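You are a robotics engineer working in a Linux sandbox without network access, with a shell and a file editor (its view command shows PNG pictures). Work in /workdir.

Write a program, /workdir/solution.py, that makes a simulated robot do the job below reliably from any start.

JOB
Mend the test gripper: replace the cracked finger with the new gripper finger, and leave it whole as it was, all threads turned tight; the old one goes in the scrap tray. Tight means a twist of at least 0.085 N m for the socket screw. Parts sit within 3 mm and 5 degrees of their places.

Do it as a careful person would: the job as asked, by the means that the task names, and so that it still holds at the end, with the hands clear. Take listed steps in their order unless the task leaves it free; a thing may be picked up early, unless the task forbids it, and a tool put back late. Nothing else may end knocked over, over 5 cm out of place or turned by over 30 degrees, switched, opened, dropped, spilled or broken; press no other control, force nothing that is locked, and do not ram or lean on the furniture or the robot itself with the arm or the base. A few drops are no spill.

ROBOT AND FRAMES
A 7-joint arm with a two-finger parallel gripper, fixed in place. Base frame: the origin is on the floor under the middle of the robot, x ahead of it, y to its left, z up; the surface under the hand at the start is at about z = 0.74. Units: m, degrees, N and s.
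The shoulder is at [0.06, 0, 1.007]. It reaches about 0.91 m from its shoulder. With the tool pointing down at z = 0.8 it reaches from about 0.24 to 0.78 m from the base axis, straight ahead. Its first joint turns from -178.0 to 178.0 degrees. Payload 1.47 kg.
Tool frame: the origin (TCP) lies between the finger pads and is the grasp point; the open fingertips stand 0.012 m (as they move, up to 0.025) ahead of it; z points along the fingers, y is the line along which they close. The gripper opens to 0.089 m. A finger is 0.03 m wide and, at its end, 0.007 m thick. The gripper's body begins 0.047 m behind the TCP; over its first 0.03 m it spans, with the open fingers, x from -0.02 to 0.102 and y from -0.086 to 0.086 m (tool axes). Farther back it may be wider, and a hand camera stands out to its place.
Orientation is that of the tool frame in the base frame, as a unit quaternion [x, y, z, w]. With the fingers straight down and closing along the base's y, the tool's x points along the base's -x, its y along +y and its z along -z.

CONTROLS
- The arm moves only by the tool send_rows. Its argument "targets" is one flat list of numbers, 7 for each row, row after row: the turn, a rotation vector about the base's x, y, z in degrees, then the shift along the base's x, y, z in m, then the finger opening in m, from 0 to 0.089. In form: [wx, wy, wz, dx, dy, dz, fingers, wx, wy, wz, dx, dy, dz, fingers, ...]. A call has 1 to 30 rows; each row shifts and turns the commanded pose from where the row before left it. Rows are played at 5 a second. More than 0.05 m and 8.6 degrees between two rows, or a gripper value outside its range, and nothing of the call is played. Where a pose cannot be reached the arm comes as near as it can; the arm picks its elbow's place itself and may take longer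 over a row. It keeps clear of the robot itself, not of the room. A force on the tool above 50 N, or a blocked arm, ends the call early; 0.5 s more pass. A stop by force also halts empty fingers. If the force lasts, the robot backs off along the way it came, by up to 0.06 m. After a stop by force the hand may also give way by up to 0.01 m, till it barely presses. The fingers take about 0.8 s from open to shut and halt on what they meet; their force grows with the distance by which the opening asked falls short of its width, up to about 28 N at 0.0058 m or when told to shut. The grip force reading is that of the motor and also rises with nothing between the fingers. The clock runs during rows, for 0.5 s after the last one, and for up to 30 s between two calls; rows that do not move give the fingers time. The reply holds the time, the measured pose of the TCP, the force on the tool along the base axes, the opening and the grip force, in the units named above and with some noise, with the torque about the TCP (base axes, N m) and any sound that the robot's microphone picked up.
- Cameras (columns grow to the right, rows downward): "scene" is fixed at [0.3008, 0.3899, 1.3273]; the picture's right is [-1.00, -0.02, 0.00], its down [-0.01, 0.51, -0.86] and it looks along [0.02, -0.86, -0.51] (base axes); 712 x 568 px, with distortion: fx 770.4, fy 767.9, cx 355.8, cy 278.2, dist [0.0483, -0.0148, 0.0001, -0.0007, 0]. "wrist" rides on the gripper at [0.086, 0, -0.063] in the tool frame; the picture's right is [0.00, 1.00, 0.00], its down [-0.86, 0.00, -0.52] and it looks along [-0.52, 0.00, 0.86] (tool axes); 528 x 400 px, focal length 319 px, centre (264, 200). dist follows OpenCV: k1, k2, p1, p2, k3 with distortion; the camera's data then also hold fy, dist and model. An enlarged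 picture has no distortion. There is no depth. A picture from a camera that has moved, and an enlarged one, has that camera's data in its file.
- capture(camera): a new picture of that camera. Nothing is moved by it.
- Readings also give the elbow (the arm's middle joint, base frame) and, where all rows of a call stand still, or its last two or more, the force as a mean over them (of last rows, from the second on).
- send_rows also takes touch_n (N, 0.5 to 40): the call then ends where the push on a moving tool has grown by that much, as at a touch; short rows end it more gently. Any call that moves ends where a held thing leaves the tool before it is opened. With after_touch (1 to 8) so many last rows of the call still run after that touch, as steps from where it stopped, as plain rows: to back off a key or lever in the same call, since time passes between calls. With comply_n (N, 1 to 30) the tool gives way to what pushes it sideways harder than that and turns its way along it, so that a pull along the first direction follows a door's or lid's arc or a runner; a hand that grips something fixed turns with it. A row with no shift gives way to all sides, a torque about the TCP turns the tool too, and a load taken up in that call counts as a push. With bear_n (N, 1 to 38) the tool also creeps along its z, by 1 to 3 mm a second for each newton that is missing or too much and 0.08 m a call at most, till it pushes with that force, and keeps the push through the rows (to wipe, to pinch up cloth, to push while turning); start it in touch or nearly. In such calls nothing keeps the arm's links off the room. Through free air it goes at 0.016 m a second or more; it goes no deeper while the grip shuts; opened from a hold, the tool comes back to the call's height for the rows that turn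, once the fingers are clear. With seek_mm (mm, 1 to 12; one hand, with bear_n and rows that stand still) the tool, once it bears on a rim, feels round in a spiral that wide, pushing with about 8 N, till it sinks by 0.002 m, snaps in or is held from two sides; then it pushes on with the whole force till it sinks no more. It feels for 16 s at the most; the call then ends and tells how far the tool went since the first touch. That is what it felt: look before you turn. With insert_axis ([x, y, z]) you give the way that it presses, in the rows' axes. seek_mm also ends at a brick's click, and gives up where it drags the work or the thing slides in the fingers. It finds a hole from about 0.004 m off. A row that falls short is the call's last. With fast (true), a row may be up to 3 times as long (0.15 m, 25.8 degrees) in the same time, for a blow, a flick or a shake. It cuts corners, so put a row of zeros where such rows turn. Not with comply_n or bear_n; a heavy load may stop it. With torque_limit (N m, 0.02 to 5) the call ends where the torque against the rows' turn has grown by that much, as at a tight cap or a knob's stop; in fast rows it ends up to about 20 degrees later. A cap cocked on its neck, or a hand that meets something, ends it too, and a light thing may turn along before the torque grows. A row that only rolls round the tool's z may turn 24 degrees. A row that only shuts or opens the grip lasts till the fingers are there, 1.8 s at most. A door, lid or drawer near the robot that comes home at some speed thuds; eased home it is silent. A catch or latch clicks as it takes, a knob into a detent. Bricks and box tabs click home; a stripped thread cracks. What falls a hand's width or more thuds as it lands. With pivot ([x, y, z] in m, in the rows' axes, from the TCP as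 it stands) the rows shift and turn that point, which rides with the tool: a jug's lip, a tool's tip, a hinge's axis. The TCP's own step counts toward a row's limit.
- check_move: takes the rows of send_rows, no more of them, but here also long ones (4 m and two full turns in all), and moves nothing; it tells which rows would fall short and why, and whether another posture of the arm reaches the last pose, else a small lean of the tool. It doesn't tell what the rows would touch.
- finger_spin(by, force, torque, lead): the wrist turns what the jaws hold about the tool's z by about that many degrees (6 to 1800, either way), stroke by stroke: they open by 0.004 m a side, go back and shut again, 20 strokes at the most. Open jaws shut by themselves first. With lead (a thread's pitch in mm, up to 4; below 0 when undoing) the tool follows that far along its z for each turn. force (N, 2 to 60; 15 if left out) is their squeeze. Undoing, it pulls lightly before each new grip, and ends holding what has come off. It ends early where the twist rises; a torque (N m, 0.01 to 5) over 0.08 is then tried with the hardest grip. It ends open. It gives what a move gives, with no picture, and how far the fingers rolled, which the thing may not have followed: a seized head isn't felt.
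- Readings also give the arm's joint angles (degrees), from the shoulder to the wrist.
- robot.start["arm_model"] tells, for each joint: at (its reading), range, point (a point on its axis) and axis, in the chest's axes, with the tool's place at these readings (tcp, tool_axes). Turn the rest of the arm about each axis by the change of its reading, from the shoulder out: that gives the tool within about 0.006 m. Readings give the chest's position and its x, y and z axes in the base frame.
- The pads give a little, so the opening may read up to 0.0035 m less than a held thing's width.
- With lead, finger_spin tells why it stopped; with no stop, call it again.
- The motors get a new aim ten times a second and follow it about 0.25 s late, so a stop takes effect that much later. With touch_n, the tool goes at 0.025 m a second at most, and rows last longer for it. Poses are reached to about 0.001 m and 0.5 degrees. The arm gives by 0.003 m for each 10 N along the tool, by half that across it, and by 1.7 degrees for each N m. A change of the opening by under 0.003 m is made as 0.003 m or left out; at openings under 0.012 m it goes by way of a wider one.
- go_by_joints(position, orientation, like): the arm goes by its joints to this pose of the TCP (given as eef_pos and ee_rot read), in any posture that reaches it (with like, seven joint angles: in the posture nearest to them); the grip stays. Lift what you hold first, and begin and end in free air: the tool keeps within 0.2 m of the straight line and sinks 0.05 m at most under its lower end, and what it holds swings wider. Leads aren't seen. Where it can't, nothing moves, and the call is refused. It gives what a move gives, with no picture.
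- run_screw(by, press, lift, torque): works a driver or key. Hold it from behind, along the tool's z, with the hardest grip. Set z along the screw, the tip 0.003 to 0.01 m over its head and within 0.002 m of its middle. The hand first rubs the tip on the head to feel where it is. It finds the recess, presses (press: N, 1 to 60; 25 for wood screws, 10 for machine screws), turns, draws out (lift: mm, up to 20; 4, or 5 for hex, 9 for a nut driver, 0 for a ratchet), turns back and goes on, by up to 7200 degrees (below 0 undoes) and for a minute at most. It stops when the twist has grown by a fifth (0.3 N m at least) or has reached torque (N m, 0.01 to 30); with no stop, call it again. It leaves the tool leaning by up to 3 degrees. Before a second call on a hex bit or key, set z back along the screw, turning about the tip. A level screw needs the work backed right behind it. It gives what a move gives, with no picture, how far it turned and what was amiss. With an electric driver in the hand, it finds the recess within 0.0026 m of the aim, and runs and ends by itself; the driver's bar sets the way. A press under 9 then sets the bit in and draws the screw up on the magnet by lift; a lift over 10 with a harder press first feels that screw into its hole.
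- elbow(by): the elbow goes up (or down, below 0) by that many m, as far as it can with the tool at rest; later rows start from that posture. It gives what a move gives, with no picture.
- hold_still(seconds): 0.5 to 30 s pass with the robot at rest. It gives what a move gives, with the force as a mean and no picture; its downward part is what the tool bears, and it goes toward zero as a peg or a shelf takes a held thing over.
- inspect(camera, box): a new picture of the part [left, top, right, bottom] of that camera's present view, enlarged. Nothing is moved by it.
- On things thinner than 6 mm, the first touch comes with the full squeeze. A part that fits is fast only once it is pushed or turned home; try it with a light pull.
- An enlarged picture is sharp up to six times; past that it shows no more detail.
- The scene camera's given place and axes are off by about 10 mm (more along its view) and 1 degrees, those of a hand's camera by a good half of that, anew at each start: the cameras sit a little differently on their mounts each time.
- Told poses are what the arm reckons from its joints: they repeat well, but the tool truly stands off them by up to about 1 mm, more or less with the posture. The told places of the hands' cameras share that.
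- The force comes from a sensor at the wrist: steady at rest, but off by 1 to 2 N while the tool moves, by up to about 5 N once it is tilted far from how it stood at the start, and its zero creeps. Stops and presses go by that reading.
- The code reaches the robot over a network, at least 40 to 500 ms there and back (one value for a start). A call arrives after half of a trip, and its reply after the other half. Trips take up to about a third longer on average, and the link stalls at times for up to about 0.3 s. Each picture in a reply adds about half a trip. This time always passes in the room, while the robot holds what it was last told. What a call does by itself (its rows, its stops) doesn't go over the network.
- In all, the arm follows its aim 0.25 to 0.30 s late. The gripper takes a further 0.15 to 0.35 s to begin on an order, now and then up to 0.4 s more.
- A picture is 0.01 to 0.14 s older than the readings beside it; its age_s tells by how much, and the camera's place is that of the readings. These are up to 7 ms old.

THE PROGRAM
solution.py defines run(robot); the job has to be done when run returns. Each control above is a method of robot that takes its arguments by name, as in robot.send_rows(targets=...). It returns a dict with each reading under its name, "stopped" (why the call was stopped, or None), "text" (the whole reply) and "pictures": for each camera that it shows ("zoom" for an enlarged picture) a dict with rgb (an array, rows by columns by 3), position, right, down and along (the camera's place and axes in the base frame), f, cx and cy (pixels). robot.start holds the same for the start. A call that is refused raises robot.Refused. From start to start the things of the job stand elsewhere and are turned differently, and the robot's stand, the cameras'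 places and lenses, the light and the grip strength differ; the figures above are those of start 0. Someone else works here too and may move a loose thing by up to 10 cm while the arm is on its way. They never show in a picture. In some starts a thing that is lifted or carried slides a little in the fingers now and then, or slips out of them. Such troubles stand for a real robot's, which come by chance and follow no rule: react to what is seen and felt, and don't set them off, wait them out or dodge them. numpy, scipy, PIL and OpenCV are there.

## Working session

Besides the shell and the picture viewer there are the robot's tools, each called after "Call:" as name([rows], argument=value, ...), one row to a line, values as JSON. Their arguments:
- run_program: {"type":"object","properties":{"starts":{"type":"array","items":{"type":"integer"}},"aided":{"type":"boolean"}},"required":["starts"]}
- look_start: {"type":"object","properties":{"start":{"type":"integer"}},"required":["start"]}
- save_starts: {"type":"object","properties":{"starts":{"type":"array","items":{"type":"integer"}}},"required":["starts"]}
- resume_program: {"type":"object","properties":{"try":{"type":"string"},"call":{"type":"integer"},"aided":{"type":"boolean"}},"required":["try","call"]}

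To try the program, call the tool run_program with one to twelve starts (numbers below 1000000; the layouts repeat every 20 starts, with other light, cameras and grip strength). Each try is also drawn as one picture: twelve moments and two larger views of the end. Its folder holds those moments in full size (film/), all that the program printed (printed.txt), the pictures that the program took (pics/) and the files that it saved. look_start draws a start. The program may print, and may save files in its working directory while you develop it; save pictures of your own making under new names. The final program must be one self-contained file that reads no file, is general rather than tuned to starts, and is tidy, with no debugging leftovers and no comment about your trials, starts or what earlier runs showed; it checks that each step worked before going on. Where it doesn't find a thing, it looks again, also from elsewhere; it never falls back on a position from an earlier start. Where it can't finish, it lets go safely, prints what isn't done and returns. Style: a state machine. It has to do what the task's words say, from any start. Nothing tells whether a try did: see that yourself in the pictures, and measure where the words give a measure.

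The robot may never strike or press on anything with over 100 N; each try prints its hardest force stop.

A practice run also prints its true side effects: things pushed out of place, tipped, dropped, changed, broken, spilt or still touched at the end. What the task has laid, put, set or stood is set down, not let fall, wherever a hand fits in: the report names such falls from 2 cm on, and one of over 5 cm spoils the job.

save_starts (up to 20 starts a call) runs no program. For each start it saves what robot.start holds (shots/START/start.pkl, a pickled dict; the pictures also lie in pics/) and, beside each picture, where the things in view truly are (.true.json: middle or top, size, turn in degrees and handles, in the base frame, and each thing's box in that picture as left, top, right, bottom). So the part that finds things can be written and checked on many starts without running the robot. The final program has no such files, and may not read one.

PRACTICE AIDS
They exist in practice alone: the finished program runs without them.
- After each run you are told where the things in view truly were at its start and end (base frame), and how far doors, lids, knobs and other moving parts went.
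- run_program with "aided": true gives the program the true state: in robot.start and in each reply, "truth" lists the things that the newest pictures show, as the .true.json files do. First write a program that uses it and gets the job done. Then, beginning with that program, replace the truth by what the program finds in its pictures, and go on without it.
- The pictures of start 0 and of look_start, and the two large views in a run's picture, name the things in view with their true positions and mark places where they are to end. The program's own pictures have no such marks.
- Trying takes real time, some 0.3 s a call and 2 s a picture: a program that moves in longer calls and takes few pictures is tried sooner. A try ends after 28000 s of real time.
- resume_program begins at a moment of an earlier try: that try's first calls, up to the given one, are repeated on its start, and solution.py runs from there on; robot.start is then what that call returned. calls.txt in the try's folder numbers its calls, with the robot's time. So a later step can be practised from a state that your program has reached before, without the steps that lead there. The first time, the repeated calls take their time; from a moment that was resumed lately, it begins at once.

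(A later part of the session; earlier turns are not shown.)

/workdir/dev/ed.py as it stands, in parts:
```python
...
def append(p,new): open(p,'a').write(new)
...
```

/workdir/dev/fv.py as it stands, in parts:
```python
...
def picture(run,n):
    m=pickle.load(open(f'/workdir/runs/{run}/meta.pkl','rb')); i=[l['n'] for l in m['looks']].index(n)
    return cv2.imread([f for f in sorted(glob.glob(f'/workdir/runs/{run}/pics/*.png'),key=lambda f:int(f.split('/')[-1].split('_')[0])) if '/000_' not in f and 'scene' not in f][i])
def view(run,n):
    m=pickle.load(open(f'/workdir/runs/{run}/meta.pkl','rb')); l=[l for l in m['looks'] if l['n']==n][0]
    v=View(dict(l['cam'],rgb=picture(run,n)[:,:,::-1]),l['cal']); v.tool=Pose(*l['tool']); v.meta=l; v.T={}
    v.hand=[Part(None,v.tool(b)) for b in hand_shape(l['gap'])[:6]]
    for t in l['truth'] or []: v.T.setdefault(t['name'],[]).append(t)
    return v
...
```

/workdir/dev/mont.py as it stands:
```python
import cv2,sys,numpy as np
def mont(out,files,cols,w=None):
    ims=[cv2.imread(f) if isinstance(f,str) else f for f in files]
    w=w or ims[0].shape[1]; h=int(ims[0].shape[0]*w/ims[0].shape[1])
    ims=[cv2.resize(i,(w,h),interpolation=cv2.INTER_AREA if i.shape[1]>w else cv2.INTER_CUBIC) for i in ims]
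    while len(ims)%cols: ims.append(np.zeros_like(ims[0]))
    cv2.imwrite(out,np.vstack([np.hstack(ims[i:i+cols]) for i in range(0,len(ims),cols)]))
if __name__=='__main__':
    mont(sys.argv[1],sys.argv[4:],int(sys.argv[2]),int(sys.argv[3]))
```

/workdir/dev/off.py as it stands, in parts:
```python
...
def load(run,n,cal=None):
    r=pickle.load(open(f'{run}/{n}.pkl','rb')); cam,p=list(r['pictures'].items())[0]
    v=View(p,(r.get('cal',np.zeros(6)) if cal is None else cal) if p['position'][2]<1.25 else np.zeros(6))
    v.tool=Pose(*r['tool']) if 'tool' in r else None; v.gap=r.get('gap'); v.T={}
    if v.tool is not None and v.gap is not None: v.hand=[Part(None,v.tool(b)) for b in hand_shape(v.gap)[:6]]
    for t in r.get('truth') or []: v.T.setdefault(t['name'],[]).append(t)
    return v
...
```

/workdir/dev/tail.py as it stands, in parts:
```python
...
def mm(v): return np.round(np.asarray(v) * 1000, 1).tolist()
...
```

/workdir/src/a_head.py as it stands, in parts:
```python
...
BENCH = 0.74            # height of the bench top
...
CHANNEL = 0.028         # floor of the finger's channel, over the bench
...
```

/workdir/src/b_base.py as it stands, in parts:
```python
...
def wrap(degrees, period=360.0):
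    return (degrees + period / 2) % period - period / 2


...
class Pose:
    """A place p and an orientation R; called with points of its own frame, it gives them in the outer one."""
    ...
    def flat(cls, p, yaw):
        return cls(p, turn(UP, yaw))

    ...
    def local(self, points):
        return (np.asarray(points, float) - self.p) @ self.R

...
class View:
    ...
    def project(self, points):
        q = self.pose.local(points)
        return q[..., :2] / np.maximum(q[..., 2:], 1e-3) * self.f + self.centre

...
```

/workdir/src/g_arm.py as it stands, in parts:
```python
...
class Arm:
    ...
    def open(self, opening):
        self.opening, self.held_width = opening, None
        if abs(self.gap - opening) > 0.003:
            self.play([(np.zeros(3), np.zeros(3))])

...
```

View /workdir/dev/m.png

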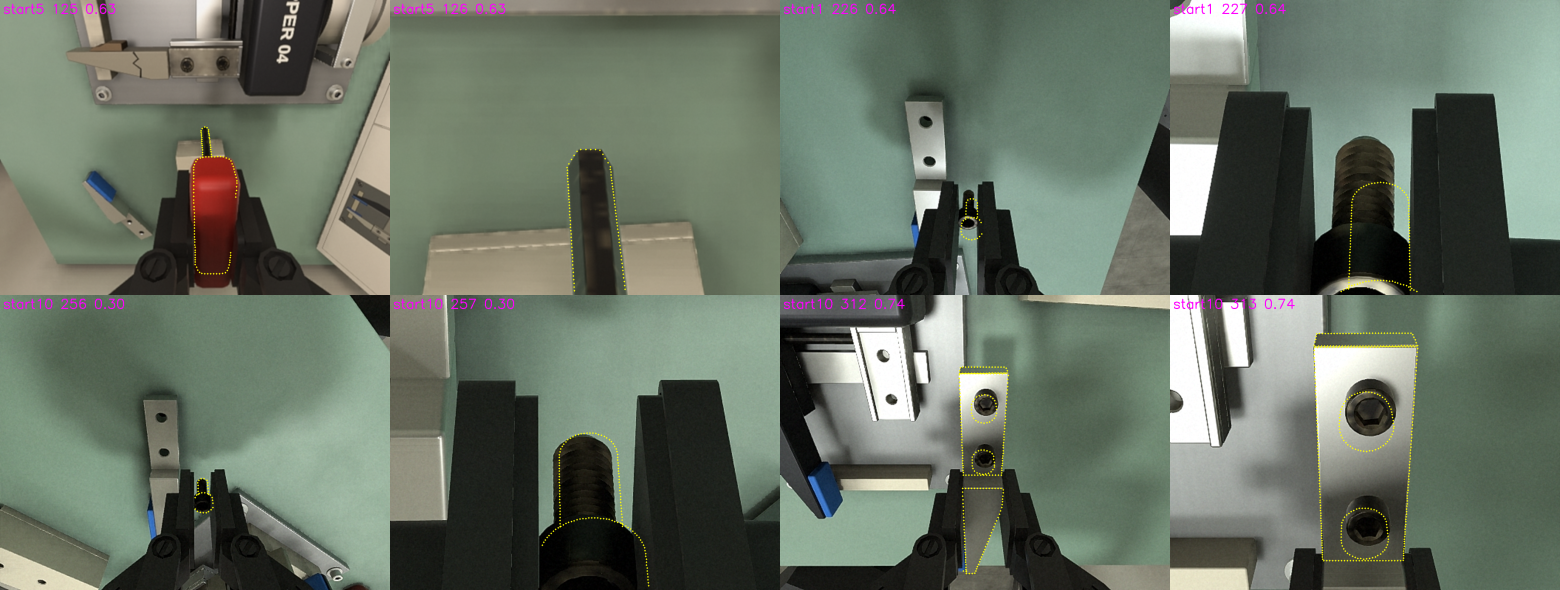

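```bash
cd /workdir; for s in 3 7 11; do grep -A7 -m1 FIT_NEW runs/015_start$s/notes.txt | cut -c1-140 | grep -v "sight\|TAKE"; done; cat > dev/fin.py <<'E'
exec(open('/workdir/dev/off.py').read())
F=None
for l in open(f'/workdir/runs/{sys.argv[1]}/log.jsonl'):
    e=json.loads(l); r=e['reply']; T={}
    for t in r.get('truth',[]): T.setdefault(t['name'],[]).append(t)
    if F is None and len(T.get('socket screw',[]))==2:
        F=Pose.flat([*np.mean([t['centre'] for t in T['socket screw']],0)[:2],BENCH],45*round((T['cracked finger'][0]['yaw']+90)/45))
    if e['tag']!='fit_new' or 'eef_pos' not in r or r['finger_gap']>0.03 or r['eef_pos'][2]>0.815 or e['n']>int(sys.argv[2]): continue
    P=Pose(r['eef_pos'],Rotation.from_quat(r['ee_rot']).as_matrix()); mm=lambda v:np.round(np.asarray(v)*1000,1).tolist()
    print(e['n'],'T' if 'touch_n' in e['args'] else ' ','org',mm(F.local(P(0.041,0,0.029))-[0,0,CHANNEL]),'lean',np.round(np.degrees(-P.R[:,2]@F.R)[:2],1).tolist(),f'y{wrap(P.yaw-F.yaw):.1f}','F',np.round(r['ft_force']@F.R,1).tolist(),np.round(r['wrist_torque']@F.R,2).tolist(),T['gripper finger'][0]['tilt'])
E
for s in 3 7 11; do python3 dev/fin.py 015_start$s 999; done;  python3 dev/fin.py 015_start10 999 | sed -n '1,4p;18,24p;40,50p'; python3 - <<'E'
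exec(open('/workdir/dev/fv.py').read().split("if __name__")[0])
ims=[]
for run in ('015_start10','015_start3'):
    m=pickle.load(open(f'/workdir/runs/{run}/meta.pkl','rb')); n=[l['n'] for l in m['looks'] if l['tag']=='fit_new'][0]
    v=view(run,n); F=Pose(*v.meta['frame']); c=v.project(F(0,0,.028)).astype(int); ims.append(cv2.resize(picture(run,n)[max(0,c[1]-70):c[1]+70,max(0,c[0]-70):c[0]+70],(700,700),interpolation=cv2.INTER_CUBIC))
mont('/workdir/dev/m.png',ims,2,600)
E
```

```text
[236 t470] FIT_NEW
[239 t474]    fit_held [40.2, -0.4, 28.9] was [40.6, -0.0, 28.6] lean [-0.4, -0.1] q0.76 true centre [3.8, -3.2, 19.1]
[242 t482]    lower -0.2
[249 t498]    measure_screws [[-0.1, 0.0, 4.4], [-0.0, -0.3, 4.4]]  yaw 45.79
[252 t503]    confirm the key's block [20.3, -175.7, 0.0] y-79.6 q0.83
[253 t503]    see_standing_key lean [1.9, -1.0] s0.96 q0.82 true tilt 2
[246 t422] FIT_NEW
[249 t425]    fit_held [40.7, 0.3, 28.8] was [40.8, 0.0, 29.4] lean [-0.3, 0.0] q0.73 true centre [2.6, -2.0, 18.6]
[256 t435]    lower 0.1
[263 t448]    measure_screws [[0.1, -0.1, 4.4], [0.1, -0.3, 4.4]]  yaw -44.78
[266 t453]    confirm the key's block [81.5, -158.0, 0.0] y-72.7 q0.85
[267 t453]    see_standing_key lean [0.1, -2.5] s0.96 q0.97 true tilt 3
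[261 t510] FIT_NEW
[264 t515]    fit_held [42.1, -0.5, 28.8] was [41.6, 0.0, 29.7] lean [-0.8, -0.2] q0.68 true centre [5.8, -1.9, 19.6]
[267 t523]    lower -0.4
[274 t538]    measure_screws [[0.0, 0.2, 4.9], [-0.1, -0.1, 4.6]]  yaw -44.59
[277 t544]    confirm the key's block [58.2, -135.3, 0.0] y-81.2 q0.88
[278 t544]    see_standing_key lean [-1.5, -0.6] s0.96 q0.66 true tilt 2
241   org [-1.2, 0.1, 12.7] lean [0.1, -0.0] y0.5 F [0.3, -0.3, -0.9] [0.03, 0.04, 0.02] 0
242 T org [-1.0, -0.2, -0.6] lean [0.1, -0.0] y0.5 F [0.7, -0.0, 0.2] [-0.02, 0.02, 0.02] 0
243 T org [0.3, -0.1, -0.4] lean [0.2, -0.1] y0.5 F [-0.1, -0.2, -0.1] [-0.01, 0.04, -0.01] 0
251   org [-1.0, -0.9, 12.8] lean [-0.2, -0.1] y-0.0 F [-0.2, 0.5, -0.4] [-0.04, -0.04, -0.01] 0
252   org [-0.9, -0.7, 13.2] lean [-0.3, 0.0] y-0.0 F [-0.1, 0.1, -0.5] [0.0, -0.03, -0.01] 0
253   org [-0.3, 0.4, 13.1] lean [-0.3, 0.0] y-0.0 F [-0.2, 0.2, -0.6] [0.0, -0.03, -0.01] 0
254   org [-0.3, 0.7, 13.7] lean [-0.3, 0.0] y-0.0 F [-0.3, 0.3, -0.6] [-0.01, -0.04, 0.0] 0
255   org [-0.9, -1.1, 13.5] lean [-0.3, 0.0] y-0.0 F [-0.2, 0.2, -0.7] [-0.02, -0.04, 0.0] 0
256 T org [-0.1, 0.2, 0.5] lean [-0.5, -0.1] y0.1 F [0.2, 0.8, 1.0] [0.01, -0.01, 0.01] 0
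257 T org [-0.2, 0.1, 0.4] lean [-0.0, 0.1] y0.2 F [0.2, 1.2, 0.5] [0.01, -0.06, 0.01] 0
266   org [-2.2, 0.1, 13.4] lean [-0.2, -0.2] y0.2 F [-0.1, -0.3, -0.7] [0.06, 0.0, 0.01] 0
267 T org [-1.8, 0.3, 0.2] lean [-0.2, -0.2] y0.2 F [0.1, -0.1, 0.5] [0.06, -0.04, 0.01] 0
268 T org [-1.6, 0.2, 0.2] lean [-0.2, -0.2] y0.2 F [-0.4, -0.0, 0.4] [0.05, -0.02, 0.01] 0
315   org [-0.3, 0.5, 11.9] lean [0.4, -0.3] y0.3 F [0.1, 0.1, -1.1] [-0.01, 0.02, 0.0] 0
316 T org [-0.6, 0.7, 5.2] lean [0.4, -0.3] y0.3 F [0.1, -0.1, -1.7] [0.05, 0.04, -0.01] 1
317   org [-0.2, 0.1, 7.0] lean [0.8, -0.4] y0.3 F [1.4, 0.3, -7.5] [0.01, 0.26, 0.01] 4
318   org [-1.0, 0.8, 15.0] lean [-0.0, 0.1] y0.3 F [0.1, -0.2, -1.5] [0.03, 0.03, -0.02] 3
332   org [-2.0, -1.8, 13.5] lean [0.6, -0.1] y-0.0 F [0.1, 0.1, -1.3] [-0.0, 0.03, -0.01] 5
333   org [-1.9, -1.7, 13.2] lean [0.6, -0.1] y-0.0 F [0.2, -0.1, -1.3] [0.01, 0.04, -0.02] 5
334   org [-2.0, -0.1, 13.0] lean [0.6, -0.1] y-0.0 F [0.1, -0.2, -1.4] [0.04, 0.04, -0.01] 5
335   org [-1.9, -0.3, 13.0] lean [0.6, -0.1] y-0.0 F [0.1, -0.1, -1.3] [0.03, 0.03, -0.01] 5
336 T org [-0.9, 0.4, 7.4] lean [0.4, -0.2] y0.2 F [2.8, 0.6, -4.7] [0.04, 0.01, 0.01] 5
337   org [-1.7, -0.8, 12.2] lean [0.5, -0.0] y0.1 F [-0.1, -0.0, -1.2] [0.0, -0.01, -0.03] 5
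341   org [-73.0, -99.8, 1.2] lean [-3.6, -0.3] y0.4 F [0.1, 0.1, -1.3] [-0.02, 0.02, -0.02] 1
369   org [-0.6, 0.2, 12.9] lean [0.1, -0.2] y0.5 F [2.2, 0.9, -2.5] [0.05, -0.05, 0.04] 8
370   org [-0.6, 0.2, 12.9] lean [0.1, -0.2] y0.5 F [2.2, 0.8, -2.7] [0.06, -0.06, 0.04] 8
371   org [-0.6, -0.2, 12.9] lean [-0.0, -0.3] y0.6 F [3.0, 0.8, -2.7] [0.08, -0.06, 0.06] 8
372 T org [-0.9, -0.7, 12.8] lean [0.1, -0.1] y0.5 F [0.8, 1.1, -1.7] [0.02, -0.01, 0.05] 8
373   org [-1.4, -1.4, 16.7] lean [0.0, -0.1] y0.4 F [0.0, -0.1, -1.3] [0.03, 0.01, 0.0] 8
374   org [-1.9, 1.0, 13.2] lean [0.0, -0.1] y0.4 F [0.1, -0.4, -1.6] [0.05, 0.02, -0.01] 8
375 T org [-0.2, 0.8, 8.2] lean [-0.1, -0.0] y0.4 F [3.1, -0.7, -1.9] [-0.01, -0.07, -0.04] 7
376   org [-1.6, 1.1, 11.3] lean [0.0, -0.1] y0.3 F [1.8, -0.4, -1.1] [0.04, -0.04, -0.01] 8
377   org [-1.6, -1.2, 14.7] lean [-0.3, -0.5] y-0.0 F [-0.0, 0.1, -1.1] [-0.01, 0.02, -0.01] 8
378 T org [-1.3, -0.3, 10.1] lean [-0.2, -0.6] y0.1 F [-0.2, 1.1, -0.5] [0.02, -0.04, 0.05] 7
379   org [-1.8, -1.2, 14.3] lean [-0.2, -0.4] y-0.0 F [0.1, 0.1, -1.1] [-0.02, 0.04, -0.01] 7
```

View /workdir/dev/m.png

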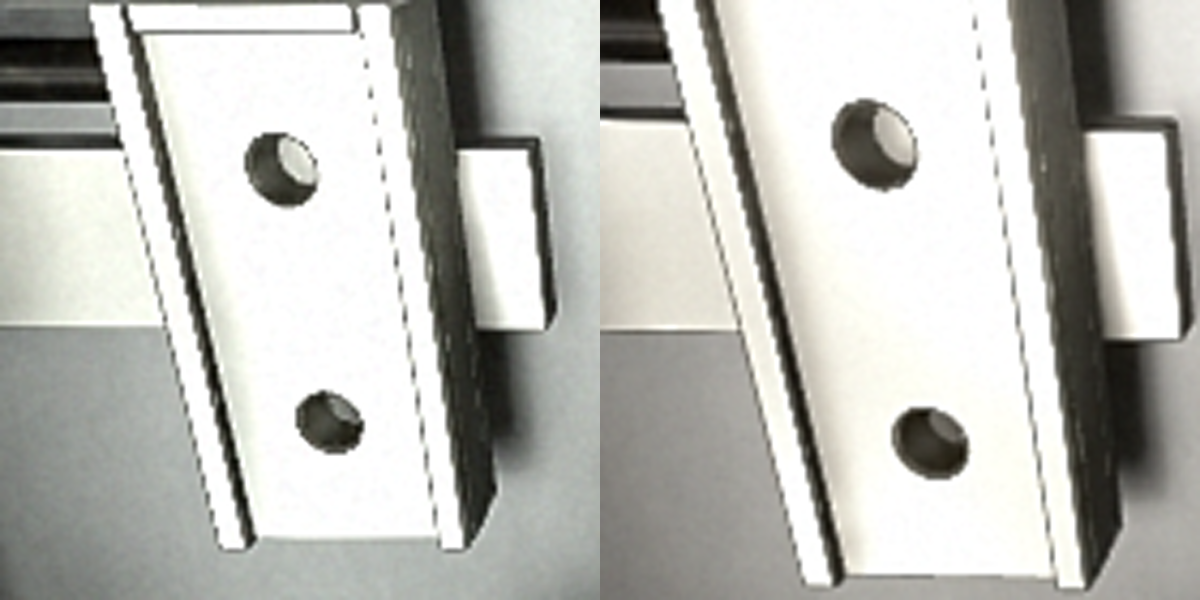

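```bash
cd /workdir; ls runs/015_start2 runs/015_start2/film; for s in 2 9; do tail -n1 runs/015_start$s/log.jsonl | python3 -c "
import json,sys
print([t for t in json.loads(sys.stdin.read())['reply']['truth'] if 'key' in t['name']])"; done; python3 - <<'E'
import cv2,numpy as np
ims=[cv2.imread(f'/workdir/runs/015_start{s}/film.png') for s in (2,9)]
print(ims[0].shape)
h=ims[0].shape[0]
cv2.imwrite('/workdir/dev/m.png',np.vstack([im[int(h*0.56):] for im in ims]))
E
```

```text
runs/015_start2:
calls.txt
film
film.png
log.jsonl
meta.pkl
notes.txt
pics
printed.txt
solution.py

runs/015_start2/film:
00_0s.png
01_17s.png
02_37s.png
03_62s.png
04_85s.png
05_112s.png
06_134s.png
07_168s.png
08_214s.png
09_265s.png
10_313s.png
11_392s.png
[{'name': 'hex key', 'centre': [0.361, 0.323, 0.799], 'size': [0.016, 0.056, 0.102], 'yaw': 152.0, 'tilt': 180, 'foot_top_z': [0.748, 0.85], 'handles': [[0.361, 0.323, 0.757]]}]
[{'name': 'hex key', 'centre': [0.585, 0.292, 0.8], 'size': [0.016, 0.056, 0.102], 'yaw': -58.0, 'tilt': 90, 'foot_top_z': [0.792, 0.808], 'handles': [[0.549, 0.314, 0.8]]}]
(1000, 1280, 3)
```

View /workdir/dev/m.png

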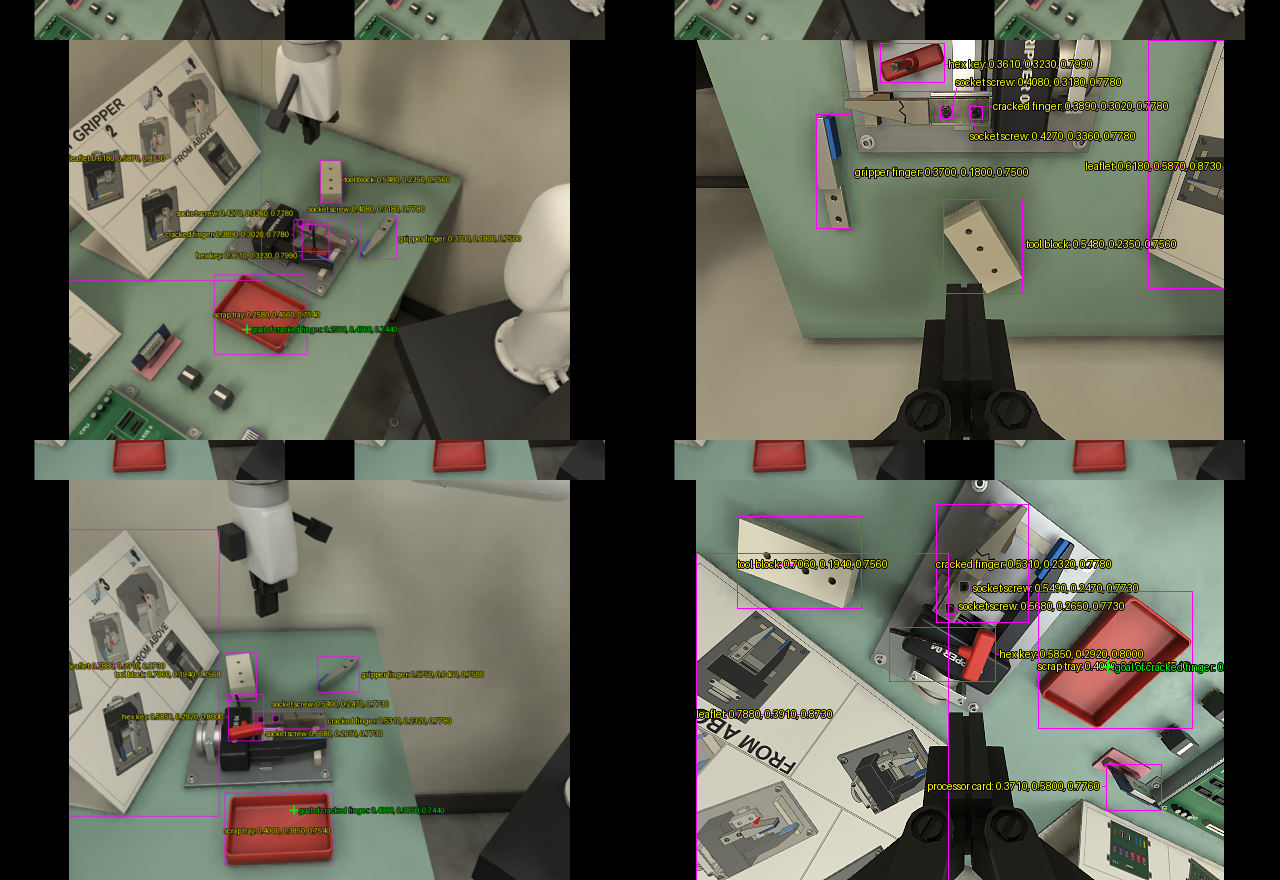

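```bash
cd /workdir; ls; wc -l src/*
```

```text
__pycache__
dev
pics
runs
shots
solution.py
src
start0
   41 src/a_head.py
  127 src/b_base.py
   52 src/c_cal.py
  137 src/d_fit.py
  102 src/e_shapes.py
   57 src/f_find.py
  172 src/g_arm.py
  221 src/h_place.py
  162 src/i_key.py
  415 src/j_job.py
 1486 total
```

```bash
cd /workdir; cat src/a_head.py src/b_base.py src/c_cal.py src/d_fit.py
```

```text
"""Mends the test gripper: its cracked finger is swapped for the new one.

Both screws are undone with the hex key and moved over into the new finger, the cracked finger goes into the scrap
tray, the new one is laid in its channel, and the screws are turned tight. Lengths are in m, angles in degrees.
"""
from collections import Counter
from itertools import product

import cv2
import numpy as np
from scipy.optimize import least_squares
from scipy.spatial import ConvexHull
from scipy.spatial.transform import Rotation

BENCH = 0.74            # height of the bench top
BENCH_EDGE = -0.21      # how far the bench surely reaches in front of the test gripper's screws
CHANNEL = 0.028         # floor of the finger's channel, over the bench
TANG = 0.010            # thickness of a finger where the screws go through it
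HOLES = (-0.013, 0.013)  # where they do, along the finger
FINGER_WIDTH = 0.020
SCREW_LENGTH, HEAD, HEAD_WIDTH = 0.021, 0.006, 0.010
SOCKET = 0.0037         # how deep the key goes into a screw
PITCH = 0.001
THREAD = 1800           # a screw's turn from seated to free
KEY_LENGTH = 0.093      # from the tip to the middle of the handle
HANDLE_LENGTH, HANDLE_WIDTH = 0.056, 0.016
KEY_REST = 0.006        # the tip's height when the key stands in its block
BLOCK_TOP, KEY_HOLE = 0.032, 0.026
TIGHT = 0.2             # N m, well above the twist that is asked for
OPEN, SHUT = 0.089, 0.0
FINGERTIP = 0.025       # ahead of the TCP, with the hand nearly shut
WRIST_LIMIT = 170


class Trouble(Exception):
    """A step did not go as planned."""


class Dropped(Trouble):
    """The thing in the hand is gone."""


# ---------------------------------------------------------------- geometry

UP = np.array([0.0, 0.0, 1.0])


def unit(v):
    return np.asarray(v, float) / np.linalg.norm(v)


def turn(axis, degrees):
    """Rotation matrix about an axis."""
    return Rotation.from_rotvec(unit(axis) * degrees, degrees=True).as_matrix()


def turn_between(start, end):
    """Rotation vector, in degrees, from one orientation to another."""
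    return Rotation.from_matrix(end @ start.T).as_rotvec(degrees=True)


def heading(v):
    return float(np.degrees(np.arctan2(v[1], v[0])))


def wrap(degrees, period=360.0):
    return (degrees + period / 2) % period - period / 2


def tool_down(yaw, pitch=0.0):
    """Fingers down, tool x heading along yaw; a pitch above 0 swings the fingers towards that heading."""
    return turn(UP, yaw) @ np.diag([1.0, -1.0, -1.0]) @ turn([0, 1, 0], pitch)


class Pose:
    """A place p and an orientation R; called with points of its own frame, it gives them in the outer one."""

    def __init__(self, p, R):
        self.p, self.R = np.array(p, float), np.array(R, float)

    @classmethod
    def flat(cls, p, yaw):
        return cls(p, turn(UP, yaw))

    def __call__(self, *points):
        return np.asarray(points if len(points) == 3 else points[0], float) @ self.R.T + self.p

    def __mul__(self, inner):
        return Pose(self(inner.p), self.R @ inner.R)

    def inverse(self):
        return Pose(-self.p @ self.R, self.R.T)

    def local(self, points):
        return (np.asarray(points, float) - self.p) @ self.R

    def shifted(self, by):
        return Pose(self.p + by, self.R)

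    def nudged(self, six):
        """Turned (radians) and shifted in its own axes."""
        return self * Pose(six[3:6], Rotation.from_rotvec(six[:3]).as_matrix())

    @property
    def yaw(self):
        return heading(self.R[:, 0])


def holding(point, ahead, yaw, pitch=0.0):
    """The tool's pose that brings a point of the tool frame to a point of the room."""
    R = tool_down(yaw, pitch)
    return Pose(point - R @ ahead, R)


class View:
    """A picture with its camera."""

    def __init__(self, picture, mount_error=np.zeros(6)):
        self.rgb = np.ascontiguousarray(picture["rgb"]).astype(np.float32)
        self.f = float(picture["f"])
        self.centre = np.array([picture["cx"], picture["cy"]], float)
        axes = np.column_stack([picture["right"], picture["down"], picture["along"]])
        self.told = Pose(picture["position"], Rotation.from_matrix(axes).as_matrix())
        self.pose = self.told.nudged(mount_error)
        self.hand = []

    def project(self, points):
        q = self.pose.local(points)
        return q[..., :2] / np.maximum(q[..., 2:], 1e-3) * self.f + self.centre

    def ray(self, pixels):
        q = (np.asarray(pixels, float) - self.centre) / self.f
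        return np.concatenate([q, np.ones(q.shape[:-1] + (1,))], -1) @ self.pose.R.T

    def on_level(self, pixels, z):
        ray = self.ray(pixels)
        return self.pose.p + ray * (z - self.pose.p[2]) / ray[..., 2:]

    def shows(self, points):
        """Which points lie in the picture, and not behind the hand."""
        pixels = self.project(points)
        inside = np.all((pixels > 3) & (pixels < np.array(self.rgb.shape[1::-1]) - 4), axis=-1)
        for part in self.hand:
            inside &= ~part.hides(points, self.pose.p)
        return inside

    def sample(self, points, image=None):
        return sample(self.rgb if image is None else image, self.project(points))


def sample(image, pixels):
    """Values of an image at a two-dimensional array of pixels."""
    pixels = pixels.astype(np.float32)
    return cv2.remap(image, pixels[..., 0], pixels[..., 1], cv2.INTER_LINEAR, borderMode=cv2.BORDER_CONSTANT)


def level_grid(frame, half, step):
    """Points on a frame's xy plane, laid out as a picture: columns along its x, rows along its y."""
    x, y = (np.arange(-round(h / step), round(h / step) + 1) * step for h in half)
    return frame(np.stack(np.broadcast_arrays(x[None, :], y[:, None], 0.0), -1))


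def grey(rgb):
    return rgb @ np.float32([0.3, 0.5, 0.2])


def blur(image, sigma):
    return cv2.GaussianBlur(image, (0, 0), sigma)

# ---------------------------------------------------------------- the hand camera's mount

PATCH_STEP = 0.0003


def lettering_patch(view, frame, half):
    grid = level_grid(frame, half, PATCH_STEP)
    return blur(grey(view.sample(grid)), 1.5), grid


def fit_mount(views, guess):
    """Finds the hand camera's mounting error from several views of the lettering on the gripper's body.

    Gives the error, the lettering's frame and the worst misfit in m.
    """
    error, frame = np.zeros(6), guess
    marks = np.array([[x, y, 0.0] for x in (-0.003, 0.003) for y in (-0.025, 0.025)])
    for _ in range(3):
        for view in views:
            view.pose = view.told.nudged(error)
        patch, grid = lettering_patch(views[0], frame, (0.022, 0.046))
        ink = cv2.boxFilter(np.clip(patch - blur(patch, 8), 0, None), -1, (26, 190))[110:-110, 40:-40]
        frame = Pose(grid[110:-110, 40:-40].reshape(-1, 3)[ink.argmax()], frame.R)
        template, _ = lettering_patch(views[0], frame, (0.008, 0.034))
        in_template = marks[:, :2] / PATCH_STEP + (np.array(template.shape[::-1]) - 1) / 2
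        seen = []
        for view in views:
            patch, grid = lettering_patch(view, frame, (0.024, 0.050))
            corner = cv2.minMaxLoc(cv2.matchTemplate(patch, template, cv2.TM_CCOEFF_NORMED))[3]
            warp = np.float32([[1, 0, corner[0]], [0, 1, corner[1]]])
            try:
                likeness, warp = cv2.findTransformECC(template, patch, warp, cv2.MOTION_AFFINE, (3, 60, 1e-6), None, 1)
            except cv2.error:
                continue
            if likeness > 0.8:
                found = (in_template @ warp[:, :2].T + warp[:, 2]) * PATCH_STEP
                seen.append((view, view.project(grid[0, 0] + found @ frame.R[:, :2].T)))

        def misfit(x):
            spots = []
            for view, pixels in seen:
                view.pose = view.told.nudged(x[:6])
                spots.append(view.on_level(pixels, x[6])[:, :2])
            spread = np.array(spots) - np.mean(spots, 0)
            return np.r_[spread.ravel(), 0.3 * (x[6] - guess.p[2]), 0.003 * x[:6]] * 1000

        solved = least_squares(misfit, np.r_[error, frame.p[2]], x_scale=1e-3)
        error = solved.x[:6]
        frame = Pose([*frame.p[:2], solved.x[6]], frame.R)
    worst = np.abs(misfit(solved.x)[:-7]).max() / 1000 if len(seen) >= len(views) - 1 else 1.0
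    return error, frame, worst

# ---------------------------------------------------------------- fitting shapes to pictures

def box(x, y, z):
    return np.array([[a, b, c] for a in x for b in y for c in z], float)


def prism(radius, z, sides=24, at=(0.0, 0.0), start=0.0):
    angles = np.radians(start + np.arange(sides) * 360.0 / sides)
    return np.array([[at[0] + radius * np.cos(a), at[1] + radius * np.sin(a), c] for c in z for a in angles])


def rounded_box(half, radius, z):
    angles = np.radians([0, 45, 90])
    corner = np.array([[np.cos(a) * np.cos(b), np.sin(a) * np.cos(b), np.sin(b)] for a in angles for b in angles])
    corner = np.array(half) - radius + radius * corner
    return np.concatenate([corner * signs for signs in box((-1, 1), (-1, 1), (-1, 1))]) + [0, 0, z]


def cue(rgb, look):
    """A measure that is high on things of that look; steel mirrors what is near, so any change counts for it."""
    r, g, b = np.moveaxis(np.log(rgb + 12), -1, 0)
    if look == "steel":
        return np.stack([2 * (r - g), b - g, (r + g + b) / 6], -1)
    return {"red": r - g, "blue": b - r, "dark": -(r + g + b) / 3}[look]


class Part:
    """A convex piece of a thing. Its outline is looked for if it has a look; unless flat, it hides what is behind."""

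    def __init__(self, look, corners):
        self.look, self.corners = look, np.array(corners, float)
        self.walls = None
        if np.linalg.matrix_rank(self.corners - self.corners[0], 1e-6) == 3:
            self.walls = np.unique(ConvexHull(self.corners).equations.round(6), axis=0)

    def hides(self, points, eye):
        start = points @ self.walls[:, :3].T + self.walls[:, 3] + 0.0002
        rate = (eye - points) @ self.walls[:, :3].T
        crossing = -start / np.where(np.abs(rate) < 1e-9, 1e-9, rate)
        return np.where(rate <= -1e-9, crossing, 0).max(1) < np.where(rate > -1e-9, crossing, 1).min(1)


def outline(view, pose, parts, spacing=4.0):
    """Points along a shape's outline in a view: for each part its look, its points and their outward normals."""
    eye, found = pose.local(view.pose.p), []
    for part in parts:
        if part.look is None:
            continue
        pixels = view.project(pose(part.corners)).astype(np.float32)
        order = cv2.convexHull(pixels, returnPoints=False).ravel()
        corners, sides = part.corners[order], np.roll(pixels[order], -1, 0) - pixels[order]
        lengths = np.linalg.norm(sides, axis=1) + 1e-6
        ends = np.cumsum(lengths)
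        along = np.arange(spacing / 2, ends[-1], max(spacing, ends[-1] / 250))
        i = np.searchsorted(ends, along)
        share = (1 - (ends[i] - along) / lengths[i])[:, None]
        points = corners[i] * (1 - share) + np.roll(corners, -1, 0)[i] * share
        normals = np.column_stack([sides[i, 1], -sides[i, 0]]) / lengths[i, None]
        keep = view.shows(pose(points))
        for other in parts:
            if other is not part and other.walls is not None and len(points):
                keep &= ~other.hides(points, eye)
        if keep.any():
            found.append((part.look, points[keep], normals[keep]))
    return found


def find_edges(view, look, pixels, normals, reach):
    """Looks for an edge along each normal; gives how far out it lies (pixels) and how strong it is."""
    offsets = np.arange(-round(2 * reach) - 6, round(2 * reach) + 7) / 2
    tangents = normals[:, ::-1] * [1, -1]
    profile = sum(sample(view.rgb, (pixels + t * tangents)[:, None] + offsets[:, None] * normals[:, None])
                  for t in (-2, -1, 0, 1, 2)) / 5
    measure = cue(profile, look)
    drop = (measure[:, :-6] + measure[:, 1:-5] - measure[:, 5:-1] - measure[:, 6:]) / 2
    drop = np.linalg.norm(drop, axis=-1) if drop.ndim == 3 else drop
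    offsets = offsets[3:-3]
    summit = (drop >= np.roll(drop, 1, 1)) & (drop >= np.roll(drop, -1, 1)) & (np.abs(offsets) <= reach)
    best = (drop * summit * np.exp(-0.5 * (offsets / reach) ** 2)).argmax(1)
    rows = np.arange(len(best))
    steep = np.linalg.norm(profile[:, 5:-1] - profile[:, 1:-5], axis=-1) * (np.abs(offsets - offsets[best, None]) < 2)
    steep = np.clip(steep - 0.6 * steep.max(1, keepdims=True), 0, None) + 1e-9
    return steep @ offsets / steep.sum(1), (drop * summit)[rows, best]


def fit_shape(views, parts, place, count, reach, prior=None):
    """Moves a shape onto the edges that the views show.

    place(x) gives its pose for `count` numbers that start at 0, and prior(x) may add misfits in m. The edges are
    looked for within `reach` (m) at first. Gives the pose and the share of the outline that lies on edges.
    """
    x = np.zeros(count)
    spans = [reach, reach]
    while spans[-1] > 0.0008:
        spans.append(spans[-1] * 0.6)
    for span in spans:
        pose, seen = place(x), []
        for view in views:
            for look, points, normals in outline(view, pose, parts):
                pixel = np.median(view.pose.local(pose(points))[:, 2]) / view.f
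                at = view.project(pose(points))
                out, strength = find_edges(view, look, at, normals, max(2.0, span / pixel))
                weight = np.clip(strength / 0.08 - 0.3, 0, 1)
                seen.append((view, points, normals, (at * normals).sum(1) + out, weight, pixel))
        if not seen:
            return pose, 0.0

        def misfit(x):
            pose = place(x)
            return np.concatenate([((view.project(pose(points)) * normals).sum(1) - edge) * pixel
                                   for view, points, normals, edge, _, pixel in seen])

        def slopes(function):
            return np.column_stack([(function(x + d) - function(x)) / 1e-5 for d in np.eye(count) * 1e-5])

        weight = np.concatenate([s[4] for s in seen])
        off, slope = misfit(x), slopes(misfit)
        extra, extra_slope = (prior(x), slopes(prior)) if prior else (np.zeros(0), np.zeros((0, count)))
        change = np.zeros(count)
        for _ in range(6):
            w = weight / (1 + ((off + slope @ change) / (span / 4)) ** 2)
            normal = slope.T @ (slope * w[:, None]) + extra_slope.T @ extra_slope + 1e-5 * np.eye(count)
            change = -np.linalg.solve(normal, slope.T @ (w * off) + extra_slope.T @ extra)
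        x = x + change
    limit = np.concatenate([np.full(len(s[1]), max(0.0004, 1.2 * s[5])) for s in seen])
    return place(x), float(np.mean((np.abs(misfit(x)) < limit) & (weight > 0.3)))


def fit_best(views, parts, places, count, reach, prior=None):
    """fit_shape from several starts; gives the fit with most of its outline on edges."""
    return max((fit_shape(views, parts, place, count, reach, prior) for place in places), key=lambda fit: fit[1])


def run_end(evidence):
    """Index at which a run of positive evidence ends."""
    return int(np.cumsum(np.clip(evidence, -0.2, 0.2)).argmax())
```

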